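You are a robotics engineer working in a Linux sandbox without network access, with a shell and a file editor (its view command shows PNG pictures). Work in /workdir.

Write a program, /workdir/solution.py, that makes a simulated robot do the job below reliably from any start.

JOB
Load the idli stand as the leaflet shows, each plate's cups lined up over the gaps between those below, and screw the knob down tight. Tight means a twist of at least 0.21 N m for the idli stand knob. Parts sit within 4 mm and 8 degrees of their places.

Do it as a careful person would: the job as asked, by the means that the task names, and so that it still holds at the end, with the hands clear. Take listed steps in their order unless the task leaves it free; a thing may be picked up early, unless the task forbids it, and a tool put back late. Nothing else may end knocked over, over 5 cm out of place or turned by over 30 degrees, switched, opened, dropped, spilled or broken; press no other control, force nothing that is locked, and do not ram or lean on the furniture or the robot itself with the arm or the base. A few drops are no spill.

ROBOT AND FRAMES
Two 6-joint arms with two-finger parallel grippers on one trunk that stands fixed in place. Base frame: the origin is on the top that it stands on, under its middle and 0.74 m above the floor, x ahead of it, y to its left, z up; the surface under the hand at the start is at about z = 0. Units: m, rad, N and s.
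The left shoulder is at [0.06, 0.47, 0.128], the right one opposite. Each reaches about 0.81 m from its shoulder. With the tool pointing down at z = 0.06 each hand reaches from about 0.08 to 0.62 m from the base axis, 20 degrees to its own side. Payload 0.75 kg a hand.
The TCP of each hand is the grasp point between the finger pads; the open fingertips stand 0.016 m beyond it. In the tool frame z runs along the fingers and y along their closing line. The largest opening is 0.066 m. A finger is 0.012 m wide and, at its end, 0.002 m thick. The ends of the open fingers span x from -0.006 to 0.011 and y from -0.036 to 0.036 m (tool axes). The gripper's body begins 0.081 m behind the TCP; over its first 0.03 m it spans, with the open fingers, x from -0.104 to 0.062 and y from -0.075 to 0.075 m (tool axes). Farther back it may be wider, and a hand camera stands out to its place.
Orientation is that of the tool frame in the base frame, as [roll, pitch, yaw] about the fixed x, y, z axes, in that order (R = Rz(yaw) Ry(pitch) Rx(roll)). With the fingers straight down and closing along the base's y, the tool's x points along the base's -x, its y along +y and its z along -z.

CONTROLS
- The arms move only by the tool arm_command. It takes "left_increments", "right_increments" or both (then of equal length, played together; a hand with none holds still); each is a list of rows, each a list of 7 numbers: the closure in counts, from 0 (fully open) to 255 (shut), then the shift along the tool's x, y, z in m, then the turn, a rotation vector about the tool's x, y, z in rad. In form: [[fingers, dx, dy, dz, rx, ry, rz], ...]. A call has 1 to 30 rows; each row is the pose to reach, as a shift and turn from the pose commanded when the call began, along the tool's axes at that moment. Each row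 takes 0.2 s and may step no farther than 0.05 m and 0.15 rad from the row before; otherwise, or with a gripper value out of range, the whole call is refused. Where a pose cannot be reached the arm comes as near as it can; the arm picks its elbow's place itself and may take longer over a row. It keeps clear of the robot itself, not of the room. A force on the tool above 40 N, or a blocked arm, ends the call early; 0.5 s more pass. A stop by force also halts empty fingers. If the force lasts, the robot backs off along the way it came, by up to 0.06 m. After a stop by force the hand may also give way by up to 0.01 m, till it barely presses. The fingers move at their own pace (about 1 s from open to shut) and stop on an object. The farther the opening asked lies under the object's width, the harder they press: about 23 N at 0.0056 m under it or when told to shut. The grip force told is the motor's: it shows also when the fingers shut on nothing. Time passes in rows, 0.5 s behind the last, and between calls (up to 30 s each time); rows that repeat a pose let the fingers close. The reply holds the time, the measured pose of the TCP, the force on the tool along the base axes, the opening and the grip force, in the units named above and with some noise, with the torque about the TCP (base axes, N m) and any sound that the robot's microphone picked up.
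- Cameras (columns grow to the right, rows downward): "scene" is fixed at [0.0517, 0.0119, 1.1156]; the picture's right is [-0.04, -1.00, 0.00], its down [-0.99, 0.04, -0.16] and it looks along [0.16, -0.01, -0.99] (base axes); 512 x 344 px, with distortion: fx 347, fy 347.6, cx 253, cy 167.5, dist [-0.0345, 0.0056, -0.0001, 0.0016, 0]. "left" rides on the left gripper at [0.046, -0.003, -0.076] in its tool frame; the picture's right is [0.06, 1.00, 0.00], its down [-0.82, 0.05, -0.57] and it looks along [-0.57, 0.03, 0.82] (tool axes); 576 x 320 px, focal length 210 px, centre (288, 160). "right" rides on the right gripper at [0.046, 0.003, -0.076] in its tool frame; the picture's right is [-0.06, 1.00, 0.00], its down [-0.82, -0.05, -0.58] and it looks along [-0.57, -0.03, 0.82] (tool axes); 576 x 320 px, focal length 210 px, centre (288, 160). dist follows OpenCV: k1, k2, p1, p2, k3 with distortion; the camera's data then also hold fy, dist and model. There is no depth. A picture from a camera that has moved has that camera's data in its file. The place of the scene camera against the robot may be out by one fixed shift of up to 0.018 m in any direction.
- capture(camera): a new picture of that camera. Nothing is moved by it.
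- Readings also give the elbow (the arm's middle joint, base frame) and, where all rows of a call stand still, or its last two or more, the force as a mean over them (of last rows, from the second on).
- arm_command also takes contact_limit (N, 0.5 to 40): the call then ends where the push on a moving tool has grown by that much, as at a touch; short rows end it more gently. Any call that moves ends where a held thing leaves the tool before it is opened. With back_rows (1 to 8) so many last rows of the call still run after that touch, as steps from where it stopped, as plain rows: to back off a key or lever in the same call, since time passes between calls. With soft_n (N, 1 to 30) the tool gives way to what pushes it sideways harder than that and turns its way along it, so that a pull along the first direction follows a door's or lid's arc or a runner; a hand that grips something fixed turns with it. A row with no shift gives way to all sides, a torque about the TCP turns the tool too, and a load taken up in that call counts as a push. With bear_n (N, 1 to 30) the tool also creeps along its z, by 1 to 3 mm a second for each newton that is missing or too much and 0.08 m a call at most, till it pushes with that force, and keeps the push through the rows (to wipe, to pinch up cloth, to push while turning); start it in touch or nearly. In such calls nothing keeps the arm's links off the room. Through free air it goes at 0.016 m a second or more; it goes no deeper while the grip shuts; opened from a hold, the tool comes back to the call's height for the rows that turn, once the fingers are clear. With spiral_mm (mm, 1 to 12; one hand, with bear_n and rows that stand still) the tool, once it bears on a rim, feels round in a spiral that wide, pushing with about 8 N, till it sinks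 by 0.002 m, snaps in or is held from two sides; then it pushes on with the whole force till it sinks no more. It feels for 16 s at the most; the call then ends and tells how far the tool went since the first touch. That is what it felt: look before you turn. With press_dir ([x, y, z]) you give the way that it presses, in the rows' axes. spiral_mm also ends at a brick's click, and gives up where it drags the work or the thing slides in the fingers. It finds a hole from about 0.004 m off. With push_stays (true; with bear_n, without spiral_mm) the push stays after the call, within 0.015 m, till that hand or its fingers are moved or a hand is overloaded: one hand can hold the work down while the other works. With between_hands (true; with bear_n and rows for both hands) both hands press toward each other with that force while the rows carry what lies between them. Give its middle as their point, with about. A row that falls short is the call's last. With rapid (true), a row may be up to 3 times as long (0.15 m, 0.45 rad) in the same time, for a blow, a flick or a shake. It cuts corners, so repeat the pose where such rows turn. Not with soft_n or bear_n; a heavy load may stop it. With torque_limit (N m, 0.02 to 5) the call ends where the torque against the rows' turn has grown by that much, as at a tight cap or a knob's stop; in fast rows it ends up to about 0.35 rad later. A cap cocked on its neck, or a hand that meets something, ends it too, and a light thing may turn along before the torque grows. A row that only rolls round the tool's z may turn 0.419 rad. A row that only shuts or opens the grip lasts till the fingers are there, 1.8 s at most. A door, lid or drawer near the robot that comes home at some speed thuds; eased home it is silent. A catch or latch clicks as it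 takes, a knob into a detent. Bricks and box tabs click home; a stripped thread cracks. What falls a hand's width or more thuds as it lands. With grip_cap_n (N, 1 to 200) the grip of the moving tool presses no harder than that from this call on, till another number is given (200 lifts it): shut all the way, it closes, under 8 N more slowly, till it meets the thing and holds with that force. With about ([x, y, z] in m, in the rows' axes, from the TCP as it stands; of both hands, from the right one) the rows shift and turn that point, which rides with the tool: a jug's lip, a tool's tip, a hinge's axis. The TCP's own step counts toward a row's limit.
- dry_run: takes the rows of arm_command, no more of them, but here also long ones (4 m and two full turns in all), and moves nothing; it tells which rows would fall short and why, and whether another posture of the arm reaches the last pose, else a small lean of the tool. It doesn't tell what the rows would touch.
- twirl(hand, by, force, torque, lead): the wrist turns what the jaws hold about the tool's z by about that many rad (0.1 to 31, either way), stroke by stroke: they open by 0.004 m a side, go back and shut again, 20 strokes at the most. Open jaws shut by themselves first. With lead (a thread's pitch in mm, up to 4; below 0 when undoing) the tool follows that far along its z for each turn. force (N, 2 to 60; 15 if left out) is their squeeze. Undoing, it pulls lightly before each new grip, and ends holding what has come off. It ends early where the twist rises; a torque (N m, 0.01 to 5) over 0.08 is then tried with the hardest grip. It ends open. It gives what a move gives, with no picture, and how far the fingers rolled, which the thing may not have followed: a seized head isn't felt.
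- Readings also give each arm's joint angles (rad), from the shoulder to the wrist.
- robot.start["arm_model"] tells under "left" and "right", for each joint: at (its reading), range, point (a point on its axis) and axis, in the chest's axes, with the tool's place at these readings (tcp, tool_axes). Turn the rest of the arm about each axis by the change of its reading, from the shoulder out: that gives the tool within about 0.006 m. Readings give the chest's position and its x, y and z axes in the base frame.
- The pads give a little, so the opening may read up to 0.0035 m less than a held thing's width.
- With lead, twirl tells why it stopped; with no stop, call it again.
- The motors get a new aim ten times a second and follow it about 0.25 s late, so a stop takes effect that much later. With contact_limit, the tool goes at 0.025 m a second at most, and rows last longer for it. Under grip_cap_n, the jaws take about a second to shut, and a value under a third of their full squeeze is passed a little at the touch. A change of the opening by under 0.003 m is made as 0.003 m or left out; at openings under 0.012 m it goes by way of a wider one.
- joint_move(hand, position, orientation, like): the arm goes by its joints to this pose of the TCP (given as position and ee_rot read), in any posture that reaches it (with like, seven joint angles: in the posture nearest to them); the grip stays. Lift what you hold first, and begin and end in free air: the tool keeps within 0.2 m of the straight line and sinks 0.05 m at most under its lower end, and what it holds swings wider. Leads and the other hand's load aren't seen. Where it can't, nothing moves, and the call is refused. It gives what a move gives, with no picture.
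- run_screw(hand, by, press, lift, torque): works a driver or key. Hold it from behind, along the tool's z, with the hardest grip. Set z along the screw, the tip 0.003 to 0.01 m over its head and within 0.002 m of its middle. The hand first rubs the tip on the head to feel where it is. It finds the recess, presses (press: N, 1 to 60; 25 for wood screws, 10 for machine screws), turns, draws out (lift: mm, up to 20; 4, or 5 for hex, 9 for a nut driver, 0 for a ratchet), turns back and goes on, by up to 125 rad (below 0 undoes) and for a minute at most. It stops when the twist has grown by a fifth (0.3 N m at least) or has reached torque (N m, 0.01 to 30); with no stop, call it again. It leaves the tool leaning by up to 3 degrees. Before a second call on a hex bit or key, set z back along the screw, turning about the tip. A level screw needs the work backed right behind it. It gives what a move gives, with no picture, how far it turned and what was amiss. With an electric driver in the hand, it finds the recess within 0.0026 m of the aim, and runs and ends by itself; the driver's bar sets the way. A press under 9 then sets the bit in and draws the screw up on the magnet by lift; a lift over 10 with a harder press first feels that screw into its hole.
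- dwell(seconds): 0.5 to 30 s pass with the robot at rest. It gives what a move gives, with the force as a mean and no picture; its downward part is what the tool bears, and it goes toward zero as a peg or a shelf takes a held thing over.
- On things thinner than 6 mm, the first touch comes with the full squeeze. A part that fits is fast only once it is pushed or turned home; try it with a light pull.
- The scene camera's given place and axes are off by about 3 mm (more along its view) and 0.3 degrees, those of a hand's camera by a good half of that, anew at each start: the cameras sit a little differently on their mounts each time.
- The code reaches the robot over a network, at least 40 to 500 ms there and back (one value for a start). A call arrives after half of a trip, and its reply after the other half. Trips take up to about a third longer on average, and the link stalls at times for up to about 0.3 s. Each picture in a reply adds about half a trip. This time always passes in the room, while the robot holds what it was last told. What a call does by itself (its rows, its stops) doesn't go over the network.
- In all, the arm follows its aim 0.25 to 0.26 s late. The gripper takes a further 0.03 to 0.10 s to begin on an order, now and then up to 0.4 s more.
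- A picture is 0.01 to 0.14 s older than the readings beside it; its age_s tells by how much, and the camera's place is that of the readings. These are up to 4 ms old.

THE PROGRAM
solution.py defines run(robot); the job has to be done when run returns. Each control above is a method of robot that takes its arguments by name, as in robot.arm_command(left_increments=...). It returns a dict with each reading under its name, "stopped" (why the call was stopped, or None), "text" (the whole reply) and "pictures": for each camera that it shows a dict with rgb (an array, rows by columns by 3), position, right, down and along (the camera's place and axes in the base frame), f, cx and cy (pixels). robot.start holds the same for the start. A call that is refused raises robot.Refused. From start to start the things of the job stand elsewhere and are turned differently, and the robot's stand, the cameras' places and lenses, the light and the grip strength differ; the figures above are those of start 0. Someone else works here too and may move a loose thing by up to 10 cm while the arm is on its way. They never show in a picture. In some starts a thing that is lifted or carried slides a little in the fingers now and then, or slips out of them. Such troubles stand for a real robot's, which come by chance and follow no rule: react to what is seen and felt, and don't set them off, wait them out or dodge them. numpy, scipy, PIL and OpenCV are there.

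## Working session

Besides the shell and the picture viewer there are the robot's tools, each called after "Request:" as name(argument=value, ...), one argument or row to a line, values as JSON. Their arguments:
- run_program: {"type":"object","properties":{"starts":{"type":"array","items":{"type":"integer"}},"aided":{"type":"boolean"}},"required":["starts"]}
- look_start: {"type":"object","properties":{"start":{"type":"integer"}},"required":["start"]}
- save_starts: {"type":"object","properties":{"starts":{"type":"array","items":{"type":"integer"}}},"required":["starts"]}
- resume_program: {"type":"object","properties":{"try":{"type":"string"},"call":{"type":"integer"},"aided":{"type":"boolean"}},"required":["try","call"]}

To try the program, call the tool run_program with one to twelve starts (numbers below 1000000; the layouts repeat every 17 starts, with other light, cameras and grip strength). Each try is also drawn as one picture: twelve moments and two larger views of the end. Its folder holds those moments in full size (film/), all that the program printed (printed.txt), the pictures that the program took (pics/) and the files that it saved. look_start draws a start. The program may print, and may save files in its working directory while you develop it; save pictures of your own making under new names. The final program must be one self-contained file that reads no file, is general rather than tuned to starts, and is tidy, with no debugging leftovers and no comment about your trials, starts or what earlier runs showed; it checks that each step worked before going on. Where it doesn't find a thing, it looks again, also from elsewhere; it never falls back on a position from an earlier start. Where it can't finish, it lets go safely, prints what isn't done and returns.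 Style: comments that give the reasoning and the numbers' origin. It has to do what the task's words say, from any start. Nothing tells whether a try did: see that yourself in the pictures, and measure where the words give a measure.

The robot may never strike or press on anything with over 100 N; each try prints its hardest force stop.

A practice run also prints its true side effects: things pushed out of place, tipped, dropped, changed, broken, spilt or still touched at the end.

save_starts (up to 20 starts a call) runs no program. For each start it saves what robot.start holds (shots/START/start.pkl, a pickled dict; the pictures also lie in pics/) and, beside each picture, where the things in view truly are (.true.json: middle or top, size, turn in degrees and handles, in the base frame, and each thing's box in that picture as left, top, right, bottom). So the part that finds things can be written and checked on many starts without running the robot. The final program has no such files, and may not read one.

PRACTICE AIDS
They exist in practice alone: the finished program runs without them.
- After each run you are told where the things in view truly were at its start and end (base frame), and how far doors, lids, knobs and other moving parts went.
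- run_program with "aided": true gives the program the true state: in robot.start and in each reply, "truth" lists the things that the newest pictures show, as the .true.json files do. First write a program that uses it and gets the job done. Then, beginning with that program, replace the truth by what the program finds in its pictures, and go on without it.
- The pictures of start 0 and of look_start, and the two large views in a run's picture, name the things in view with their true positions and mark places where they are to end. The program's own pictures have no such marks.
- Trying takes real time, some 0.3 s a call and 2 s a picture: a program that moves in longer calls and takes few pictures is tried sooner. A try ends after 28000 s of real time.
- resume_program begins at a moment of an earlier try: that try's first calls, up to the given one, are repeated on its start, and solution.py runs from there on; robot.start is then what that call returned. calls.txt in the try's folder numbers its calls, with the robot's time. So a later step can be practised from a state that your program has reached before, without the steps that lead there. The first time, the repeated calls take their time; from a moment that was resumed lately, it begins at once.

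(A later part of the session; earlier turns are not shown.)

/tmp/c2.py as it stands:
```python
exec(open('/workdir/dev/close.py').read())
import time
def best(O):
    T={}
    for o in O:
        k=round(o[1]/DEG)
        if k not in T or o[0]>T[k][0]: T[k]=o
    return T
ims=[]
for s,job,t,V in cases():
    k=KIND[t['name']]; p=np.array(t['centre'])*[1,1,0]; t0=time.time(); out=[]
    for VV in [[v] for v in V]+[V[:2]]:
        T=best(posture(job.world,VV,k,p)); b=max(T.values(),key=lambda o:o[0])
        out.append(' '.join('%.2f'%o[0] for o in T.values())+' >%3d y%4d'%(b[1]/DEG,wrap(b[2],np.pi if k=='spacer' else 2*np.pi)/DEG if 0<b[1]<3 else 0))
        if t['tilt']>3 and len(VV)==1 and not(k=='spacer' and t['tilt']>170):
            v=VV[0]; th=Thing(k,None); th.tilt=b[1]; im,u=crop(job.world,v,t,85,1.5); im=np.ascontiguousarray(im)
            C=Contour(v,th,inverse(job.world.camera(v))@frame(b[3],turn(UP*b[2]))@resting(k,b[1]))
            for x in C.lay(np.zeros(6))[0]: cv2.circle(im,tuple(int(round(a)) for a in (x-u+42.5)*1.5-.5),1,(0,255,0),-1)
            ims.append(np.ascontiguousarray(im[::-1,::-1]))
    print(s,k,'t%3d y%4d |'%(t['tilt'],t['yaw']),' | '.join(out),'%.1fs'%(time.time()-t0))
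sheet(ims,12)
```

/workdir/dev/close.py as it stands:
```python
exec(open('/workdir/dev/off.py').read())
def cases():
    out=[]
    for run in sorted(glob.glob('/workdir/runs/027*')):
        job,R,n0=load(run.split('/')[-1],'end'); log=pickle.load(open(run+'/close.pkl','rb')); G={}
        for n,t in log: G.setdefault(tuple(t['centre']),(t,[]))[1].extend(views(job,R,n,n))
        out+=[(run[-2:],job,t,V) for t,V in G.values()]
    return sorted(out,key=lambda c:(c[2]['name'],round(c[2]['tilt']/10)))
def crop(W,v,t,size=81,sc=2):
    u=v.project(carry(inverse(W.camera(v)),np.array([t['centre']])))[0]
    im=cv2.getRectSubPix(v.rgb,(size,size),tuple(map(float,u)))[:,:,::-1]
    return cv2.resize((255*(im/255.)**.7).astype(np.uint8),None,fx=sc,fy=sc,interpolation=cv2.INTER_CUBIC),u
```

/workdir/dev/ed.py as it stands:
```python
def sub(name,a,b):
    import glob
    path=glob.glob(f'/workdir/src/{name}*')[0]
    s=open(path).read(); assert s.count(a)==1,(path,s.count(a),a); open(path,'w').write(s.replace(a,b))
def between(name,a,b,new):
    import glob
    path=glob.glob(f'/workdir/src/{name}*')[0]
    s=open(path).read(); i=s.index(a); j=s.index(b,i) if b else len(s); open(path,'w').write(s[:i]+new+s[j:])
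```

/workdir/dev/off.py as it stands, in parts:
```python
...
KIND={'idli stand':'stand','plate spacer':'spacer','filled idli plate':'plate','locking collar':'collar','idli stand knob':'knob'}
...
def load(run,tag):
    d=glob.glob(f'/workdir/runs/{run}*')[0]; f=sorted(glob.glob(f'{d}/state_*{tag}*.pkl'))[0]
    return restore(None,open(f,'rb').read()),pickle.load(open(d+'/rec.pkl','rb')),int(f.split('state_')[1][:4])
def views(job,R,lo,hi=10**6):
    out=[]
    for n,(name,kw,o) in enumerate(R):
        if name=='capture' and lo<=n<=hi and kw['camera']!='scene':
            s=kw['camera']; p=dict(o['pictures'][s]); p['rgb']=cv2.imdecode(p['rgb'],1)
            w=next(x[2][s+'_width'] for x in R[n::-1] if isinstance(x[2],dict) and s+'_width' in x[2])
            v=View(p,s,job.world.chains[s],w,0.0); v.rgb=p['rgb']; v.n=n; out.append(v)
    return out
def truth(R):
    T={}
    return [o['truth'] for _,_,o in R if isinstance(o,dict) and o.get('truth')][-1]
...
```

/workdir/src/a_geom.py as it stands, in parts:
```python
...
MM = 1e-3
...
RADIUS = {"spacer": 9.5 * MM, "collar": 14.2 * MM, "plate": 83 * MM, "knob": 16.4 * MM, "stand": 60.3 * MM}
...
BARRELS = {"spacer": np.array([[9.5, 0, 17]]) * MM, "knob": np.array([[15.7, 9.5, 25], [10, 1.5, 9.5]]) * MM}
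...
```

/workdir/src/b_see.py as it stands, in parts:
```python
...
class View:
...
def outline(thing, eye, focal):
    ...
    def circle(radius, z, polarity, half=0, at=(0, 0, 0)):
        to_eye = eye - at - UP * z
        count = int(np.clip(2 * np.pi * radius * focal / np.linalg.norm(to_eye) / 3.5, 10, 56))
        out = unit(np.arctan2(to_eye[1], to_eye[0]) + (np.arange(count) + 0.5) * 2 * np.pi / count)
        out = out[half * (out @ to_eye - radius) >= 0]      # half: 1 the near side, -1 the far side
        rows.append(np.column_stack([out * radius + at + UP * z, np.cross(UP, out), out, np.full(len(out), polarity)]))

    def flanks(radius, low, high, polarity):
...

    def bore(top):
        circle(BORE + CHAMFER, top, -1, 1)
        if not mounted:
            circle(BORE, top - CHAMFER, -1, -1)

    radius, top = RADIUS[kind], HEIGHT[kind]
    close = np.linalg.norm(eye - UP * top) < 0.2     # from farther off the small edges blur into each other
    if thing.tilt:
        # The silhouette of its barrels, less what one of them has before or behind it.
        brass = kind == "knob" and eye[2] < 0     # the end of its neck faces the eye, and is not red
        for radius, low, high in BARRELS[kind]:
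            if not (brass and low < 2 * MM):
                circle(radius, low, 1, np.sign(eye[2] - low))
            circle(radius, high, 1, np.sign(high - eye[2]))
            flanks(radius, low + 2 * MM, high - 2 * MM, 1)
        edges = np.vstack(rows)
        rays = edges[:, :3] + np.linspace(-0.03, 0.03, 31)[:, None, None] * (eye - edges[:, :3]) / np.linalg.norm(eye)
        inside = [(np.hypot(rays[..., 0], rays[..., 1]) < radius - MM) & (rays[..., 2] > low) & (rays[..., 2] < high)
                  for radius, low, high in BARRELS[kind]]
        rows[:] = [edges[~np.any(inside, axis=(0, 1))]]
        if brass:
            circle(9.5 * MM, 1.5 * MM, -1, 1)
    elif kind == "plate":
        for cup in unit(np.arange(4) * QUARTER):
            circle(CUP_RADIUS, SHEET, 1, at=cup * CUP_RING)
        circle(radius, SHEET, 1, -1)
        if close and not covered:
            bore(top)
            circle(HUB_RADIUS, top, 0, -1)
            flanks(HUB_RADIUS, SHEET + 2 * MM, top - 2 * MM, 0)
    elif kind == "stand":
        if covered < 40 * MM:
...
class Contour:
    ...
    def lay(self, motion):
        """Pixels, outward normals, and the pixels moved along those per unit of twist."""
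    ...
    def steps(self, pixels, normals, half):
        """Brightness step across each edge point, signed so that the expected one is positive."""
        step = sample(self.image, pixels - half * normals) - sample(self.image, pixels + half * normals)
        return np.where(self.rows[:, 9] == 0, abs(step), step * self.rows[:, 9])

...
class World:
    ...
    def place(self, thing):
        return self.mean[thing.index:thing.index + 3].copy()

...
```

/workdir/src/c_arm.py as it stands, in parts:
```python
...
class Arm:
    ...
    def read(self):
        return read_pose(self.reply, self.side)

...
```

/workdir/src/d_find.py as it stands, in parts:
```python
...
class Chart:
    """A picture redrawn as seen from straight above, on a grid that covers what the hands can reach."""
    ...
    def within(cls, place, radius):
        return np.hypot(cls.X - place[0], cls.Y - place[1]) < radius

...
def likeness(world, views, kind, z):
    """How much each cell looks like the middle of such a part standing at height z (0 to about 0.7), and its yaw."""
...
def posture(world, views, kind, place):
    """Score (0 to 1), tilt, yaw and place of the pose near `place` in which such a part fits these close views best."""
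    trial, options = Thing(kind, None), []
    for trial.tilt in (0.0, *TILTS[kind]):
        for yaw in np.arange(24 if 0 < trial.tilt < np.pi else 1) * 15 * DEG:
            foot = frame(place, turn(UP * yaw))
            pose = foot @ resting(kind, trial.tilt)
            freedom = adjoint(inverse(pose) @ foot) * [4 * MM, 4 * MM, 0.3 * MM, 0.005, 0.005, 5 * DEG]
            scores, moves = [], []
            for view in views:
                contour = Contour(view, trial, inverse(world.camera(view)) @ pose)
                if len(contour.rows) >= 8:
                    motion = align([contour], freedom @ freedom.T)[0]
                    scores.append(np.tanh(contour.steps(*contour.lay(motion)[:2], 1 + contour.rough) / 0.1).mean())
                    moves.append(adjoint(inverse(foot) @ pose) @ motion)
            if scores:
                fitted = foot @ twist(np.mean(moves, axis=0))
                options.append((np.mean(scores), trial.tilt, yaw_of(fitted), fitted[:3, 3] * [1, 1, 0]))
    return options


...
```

View /workdir/v/a.png

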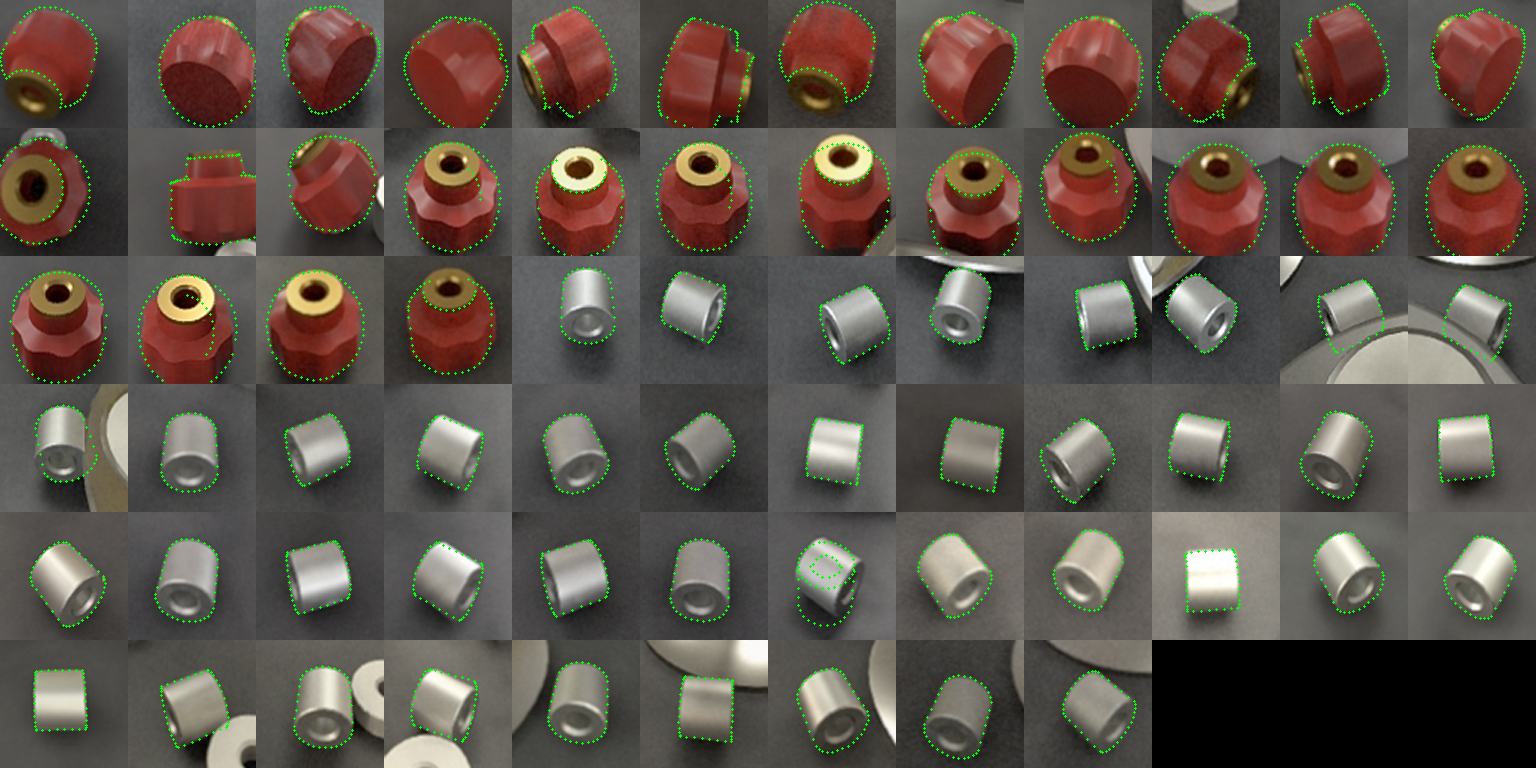

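```bash
cd /workdir && cat > /tmp/e4.py <<'E'
exec(open('/workdir/dev/ed.py').read())
between('b_','    if thing.tilt:','    if kind == "plate":\n        for cup' if 0 else '    elif kind == "plate":\n        for cup','''    if thing.tilt:
        # The silhouette of its barrels. The knob's neck ends in brass, which shows only against the red.
        for radius, low, high in BARRELS[kind]:
            if kind == "knob" and eye[2] < low < 2 * MM:
                circle(radius - 0.5 * MM, low, -1, 1)
                circle(radius - 0.5 * MM, 0, -1, -1)
            else:
                circle(radius, low, 1, np.sign(eye[2] - low))
            circle(radius, high, 1, np.sign(high - eye[2]))
            flanks(radius, low + 2 * MM, high - 2 * MM, 1)
        edges = np.vstack(rows)
        rays = edges[:, :3] + np.linspace(-0.03, 0.03, 31)[:, None, None] * (eye - edges[:, :3]) / np.linalg.norm(eye)
        inside = [(np.hypot(rays[..., 0], rays[..., 1]) < radius - MM) & (rays[..., 2] > low) & (rays[..., 2] < high)
                  for radius, low, high in BARRELS[kind]]
        return edges[np.any(inside, axis=(0, 1)) == (edges[:, 9] < 0)]
''')
sub('b_','    elif kind == "plate":\n        for cup','    if kind == "plate":\n        for cup')
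sub('d_','''                    scores.append(np.tanh(contour.steps(*contour.lay(motion)[:2], 1 + contour.rough) / 0.1).mean())
''','''                    steps = contour.steps(*contour.lay(motion)[:2], 1 + contour.rough / 2)
                    scores.append(np.sum(np.tanh(steps / (0.2 if kind == "knob" else 0.1)) - 0.4))
''')
E
python /tmp/e4.py; sed -i "s/'%.2f'%o\[0\]/'%3.0f'%o[0]/" /tmp/c2.py; python /tmp/c2.py
```

```text
49 knob t  0 y-116 |  29  30  28  19  11 > 58 y-151 |  29  32  31  20   7 > 58 y-166 |  28  31  29  23   8 > 58 y  14 |  29  29  24  19   9 > 58 y-163 3.0s
46 knob t 89 y -17 |  17  22  27  19   0 > 90 y-103 |  25  27  29  17   8 > 90 y-103 |  19  13  27  11  12 > 90 y-100 |  21  18  28  15   4 > 90 y-103 3.3s
48 knob t 89 y -44 |  20  20  28  23   9 > 90 y  44 |  12  20  26  13   1 > 90 y  43 |   8  12  24  10   4 > 90 y  36 |  16  18  27  16   5 > 90 y  43 3.1s
52 knob t 89 y 179 |  17  21  28  16   9 > 90 y -92 |  18  14  27  13  13 > 90 y -88 |  22  25  28  18   7 > 90 y -91 |  18  15  27  11  11 > 90 y -90 3.2s
57 knob t 89 y  75 |  13  15  26  13   8 > 90 y -15 |   8  17  28  14  -3 > 90 y -15 |  19  14  31  18  15 > 90 y  -8 |  11  11  27  12   3 > 90 y -15 3.0s
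55 knob t138 y 154 |  24  23  24  42   4 >138 y -85 |   8  12  13  25  -0 >138 y -81 |  16  17  17  24  -5 >138 y -82 |  16  16  17  33   2 >138 y -82 3.3s
47 knob t180 y  25 |  17  17  13  12  24 >180 y   0 |   9  12   7   6  26 >180 y   0 |  15  15  14  11  24 >180 y   0 |  13  14  10   7  25 >180 y   0 2.9s
50 knob t180 y  57 |   9   9   8   6  19 >180 y   0 |  11   9  11  11  17 >180 y   0 |  18  19  18  14  20 >180 y   0 |  10   8   7   6  18 >180 y   0 2.9s
51 knob t180 y -27 |  15  14  13  10  23 >180 y   0 |  15  14  13  10  23 >180 y   0 1.2s
53 knob t180 y 151 |  19  19  15  11  26 >180 y   0 |  16  14  12   9  22 >180 y   0 |  15  14  11  12  18 >180 y   0 |  17  14  12  10  24 >180 y   0 3.3s
54 knob t180 y  69 |  15  15  14  12  22 >180 y   0 |  18  20  19  14  25 >180 y   0 |  16  16  17   9  24 >180 y   0 2.4s
46 spacer t  0 y -94 |  23  10 >  0 y   0 |  24   2 >  0 y   0 |  32   8 >  0 y   0 |  24   5 >  0 y   0 0.7s
47 spacer t  0 y 168 |  25   7 >  0 y   0 |  25   6 >  0 y   0 |  28   3 >  0 y   0 |  25   5 >  0 y   0 0.7s
48 spacer t  0 y -90 |  25   3 >  0 y   0 |  26   8 >  0 y   0 |  23   7 >  0 y   0 |  26   3 >  0 y   0 0.7s
48 spacer t  0 y  94 |  25   2 >  0 y   0 |  26   7 >  0 y   0 |  26   5 >  0 y   0 |  25   3 >  0 y   0 0.7s
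50 spacer t  0 y 140 |  26   6 >  0 y   0 |  28   7 >  0 y   0 |  29   4 >  0 y   0 |  27   4 >  0 y   0 0.7s
50 spacer t  0 y -10 |  27   3 >  0 y   0 |  23   5 >  0 y   0 |  26   7 >  0 y   0 |  25  -1 >  0 y   0 0.7s
51 spacer t  0 y -28 |  33   8 >  0 y   0 |  26   1 >  0 y   0 |  30   9 >  0 y   0 |  29   2 >  0 y   0 0.7s
52 spacer t  0 y 141 |  31   6 >  0 y   0 |  26   7 >  0 y   0 |  27  10 >  0 y   0 |  28   7 >  0 y   0 0.7s
55 spacer t  0 y -58 |  11   2 >  0 y   0 |  33   9 >  0 y   0 |  24   3 >  0 y   0 |  22   2 >  0 y   0 0.7s
56 spacer t  0 y-161 |  27   8 >  0 y   0 |  30   7 >  0 y   0 |  24   5 >  0 y   0 |  29   3 >  0 y   0 0.7s
57 spacer t  0 y -78 |  27   2 >  0 y   0 |  24   7 >  0 y   0 |  29   4 >  0 y   0 |  25   3 >  0 y   0 0.7s
46 spacer t 90 y -56 |  -5   5 > 90 y  38 |  -3  16 > 90 y  39 |  -8  11 > 90 y  32 |  -4  11 > 90 y  39 0.7s
46 spacer t 90 y -94 |   0  17 > 90 y  -3 |   2  20 > 90 y  -3 |   3  21 > 90 y   0 |   1  19 > 90 y  -3 0.7s
47 spacer t 90 y -80 |  -4   8 > 90 y   7 |  -5   6 > 90 y  12 |  -2   6 > 90 y  24 |  -5   6 > 90 y  11 0.7s
47 spacer t 90 y -12 |   5  12 > 90 y  77 |   2  15 > 90 y  77 |   2   7 > 90 y  83 |   3  13 > 90 y  77 0.7s
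47 spacer t 90 y-166 |   0  15 > 90 y -75 |  -2  10 > 90 y -76 |   5  16 > 90 y -73 |  -1  12 > 90 y -75 0.7s
48 spacer t 90 y  86 |   1  19 > 90 y  -3 |   0   9 > 90 y  -3 |  -1   9 > 90 y  -1 |   1  14 > 90 y  -3 0.7s
49 spacer t 90 y -72 |  -7   7 > 90 y  19 |   3  12 > 90 y  18 |  -4  14 > 90 y  18 |  -2   9 > 90 y  17 0.7s
51 spacer t 90 y 166 |   7  15 > 90 y  75 |   3  19 > 90 y  75 |  -1   7 > 90 y  84 |   5  17 > 90 y  75 0.7s
51 spacer t 90 y 177 |   1  16 > 90 y  85 |   6  14 > 90 y  87 |   7   2 >  0 y   0 |   4  15 > 90 y  87 0.7s
52 spacer t 90 y  -1 |  -1  12 > 90 y  89 |   3  13 > 90 y  89 |   3   9 > 90 y -88 |   1  12 > 90 y  89 0.7s
52 spacer t 90 y 146 |  -3   8 > 90 y  54 |  -3  11 > 90 y  56 |   2  20 > 90 y  57 |  -3  10 > 90 y  54 0.7s
54 spacer t 90 y 136 |   1   6 > 90 y  42 |  -2  13 > 90 y  45 |  -1   1 > 90 y  59 |  -0   9 > 90 y  44 0.7s
54 spacer t 90 y  34 |   6  14 > 90 y -56 |   3  14 > 90 y -56 |  -2   8 > 90 y -54 |   4  14 > 90 y -56 0.7s
57 spacer t 90 y   1 |   0  12 > 90 y -89 |  -0  11 > 90 y -85 |   0  11 > 90 y -88 0.6s
52 spacer t180 y -63 |  27   9 >  0 y   0 |  26   6 >  0 y   0 |  28   6 >  0 y   0 |  26   6 >  0 y   0 0.7s
53 spacer t180 y -71 |  26   3 >  0 y   0 |  31   9 >  0 y   0 |  29   4 >  0 y   0 |  28   4 >  0 y   0 0.7s
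53 spacer t180 y 110 |  29   2 >  0 y   0 |  23   8 >  0 y   0 |  30   5 >  0 y   0 |  26   1 >  0 y   0 0.7s
55 spacer t180 y -83 |  28   8 >  0 y   0 |  26   7 >  0 y   0 |  27   5 >  0 y   0 |  27   5 >  0 y   0 0.8s
55 spacer t180 y 134 |  26   4 >  0 y   0 |  26   8 >  0 y   0 |  26   7 >  0 y   0 |  26   2 >  0 y   0 0.8s
```

```bash
cd /workdir && cat > /tmp/c3.py <<'E'
exec(open('/workdir/dev/off.py').read())
Chart.RINGS['lying']=(11*MM,[(float(sys.argv[2])*MM,1)])
for run in sorted(glob.glob('runs/02[57]*'))+['runs/026_start37']:
    if '026' in run:
        job,R,n0=load(run[5:],'advance'); V=views(job,R,449,503)
    else:
        job,R,n0=load(run[5:],'dropped'); V=views(job,R,n0)[:26]
    V=V[:int(sys.argv[1])]; W=job.world
    T=truth(R); ly=[np.array(t['centre'])*[1,1,0] for t in T if KIND.get(t['name'])=='spacer' and 45<t['tilt']<135]
    if not ly: continue
    s=likeness(W,V,'lying',0.0)[0]; up=likeness(W,V,'spacer',0.0)[0]
    for t in T:
        k=KIND.get(t['name'])
        if k and not(k=='spacer' and 45<t['tilt']<135): s[Chart.within(t['centre'],.8*(RADIUS[k]+RADIUS['spacer']))]=0
    out=[]
    for i in range(len(ly)+3):
        c=s.argmax(); p=Chart.place(c); d=min(np.linalg.norm(p-q) for q in ly)
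        out.append(('*%.2f(%.0f,up%.2f)'%(s.max(),d*1e3,up[Chart.within(p,.01)].max()) if d<.012 else '%.2f@%d,%d'%(s.max(),*p[:2]*1e3))); s[Chart.within(p,.016)]=0
    print(run[5:],len(ly),' '.join(out))
E
python /tmp/c3.py 12 9.5; echo; python /tmp/c3.py 26 9.5
```

```text
025_start21 1 *0.58(8,up0.32) 0.39@-20,-27 0.35@357,104 0.34@355,-94
025_start22 1 *0.62(4,up0.26) 0.32@469,220 0.32@270,-181 0.31@628,112
025_start23 2 *0.63(5,up0.28) 0.32@435,-246 0.31@-35,56 0.31@523,-139 0.30@-29,-30
025_start25 2 *0.60(4,up0.30) *0.57(4,up0.29) 0.34@514,-180 0.33@424,-306 0.32@516,-261
025_start26 1 *0.70(1,up0.31) 0.32@516,41 0.32@519,-85 0.31@511,169
025_start27 1 *0.62(1,up0.31) 0.32@415,-261 0.32@522,-237 0.31@444,-244
027_start46 2 *0.66(10,up0.27) *0.65(8,up0.27) 0.34@427,-316 0.34@522,-261 0.32@-22,29
027_start47 3 *0.60(2,up0.35) *0.54(7,up0.33) *0.53(7,up0.21) 0.33@514,143 0.33@519,19 0.32@-26,-30
027_start48 1 *0.68(5,up0.28) 0.36@636,-642 0.32@516,-180 0.31@516,34
027_start49 1 *0.62(3,up0.29) 0.34@433,-288 0.33@-38,56 0.32@336,-264
027_start51 2 *0.62(1,up0.39) *0.54(1,up0.33) 0.34@291,494 0.33@513,-84 0.33@516,52
027_start52 2 *0.65(5,up0.28) *0.53(4,up0.24) 0.37@519,88 0.36@556,-48 0.35@424,-258
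027_start54 3 *0.64(3,up0.32) 0.48@48,-75 *0.46(5,up0.24) 0.32@472,-211 0.32@474,-276 0.32@-26,-31
027_start57 1 *0.53(9,up0.29) 0.33@555,604 0.31@268,370 0.31@-34,58
026_start37 1 *0.40(1,up0.28) 0.31@475,-279 0.30@-29,25 0.30@31,-39

025_start21 1 *0.58(8,up0.32) 0.39@-20,-27 0.35@357,104 0.34@355,-94
025_start22 1 *0.61(3,up0.30) 0.31@471,220 0.28@270,-181 0.28@472,2
025_start23 2 *0.64(5,up0.28) *0.54(4,up0.33) 0.32@525,-169 0.30@525,-136 0.30@558,607
025_start25 2 *0.62(4,up0.30) *0.58(4,up0.27) 0.30@427,-304 0.29@517,-261 0.28@516,-72
025_start26 1 *0.68(1,up0.31) 0.30@520,-84 0.30@408,-348 0.30@517,47
025_start27 1 *0.60(4,up0.31) 0.30@564,601 0.28@523,-237 0.27@523,-151
027_start46 2 *0.67(10,up0.25) *0.66(8,up0.28) 0.32@523,-261 0.31@430,-315 0.30@519,-49
027_start47 3 *0.62(2,up0.36) *0.55(1,up0.34) *0.54(7,up0.23) 0.31@559,602 0.31@522,-114 0.29@519,19
027_start48 1 *0.67(7,up0.27) 0.32@517,-97 0.31@516,-121 0.30@517,-180
027_start49 1 *0.64(4,up0.29) 0.31@336,-264 0.29@556,605 0.29@433,-288
027_start51 2 *0.62(0,up0.38) *0.61(1,up0.33) 0.30@516,-99 0.29@516,-72 0.29@295,508
027_start52 2 *0.67(5,up0.28) *0.52(4,up0.31) 0.33@555,-49 0.33@522,-115 0.31@522,86
027_start54 3 *0.64(0,up0.31) *0.63(3,up0.32) *0.52(2,up0.24) 0.50@48,-75 0.32@475,-276 0.30@240,-492
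027_start57 1 *0.53(9,up0.32) 0.35@555,605 0.30@523,-135 0.30@525,-219
026_start37 1 *0.43(1,up0.28) 0.32@477,-279 0.30@516,547 0.26@475,-190
```

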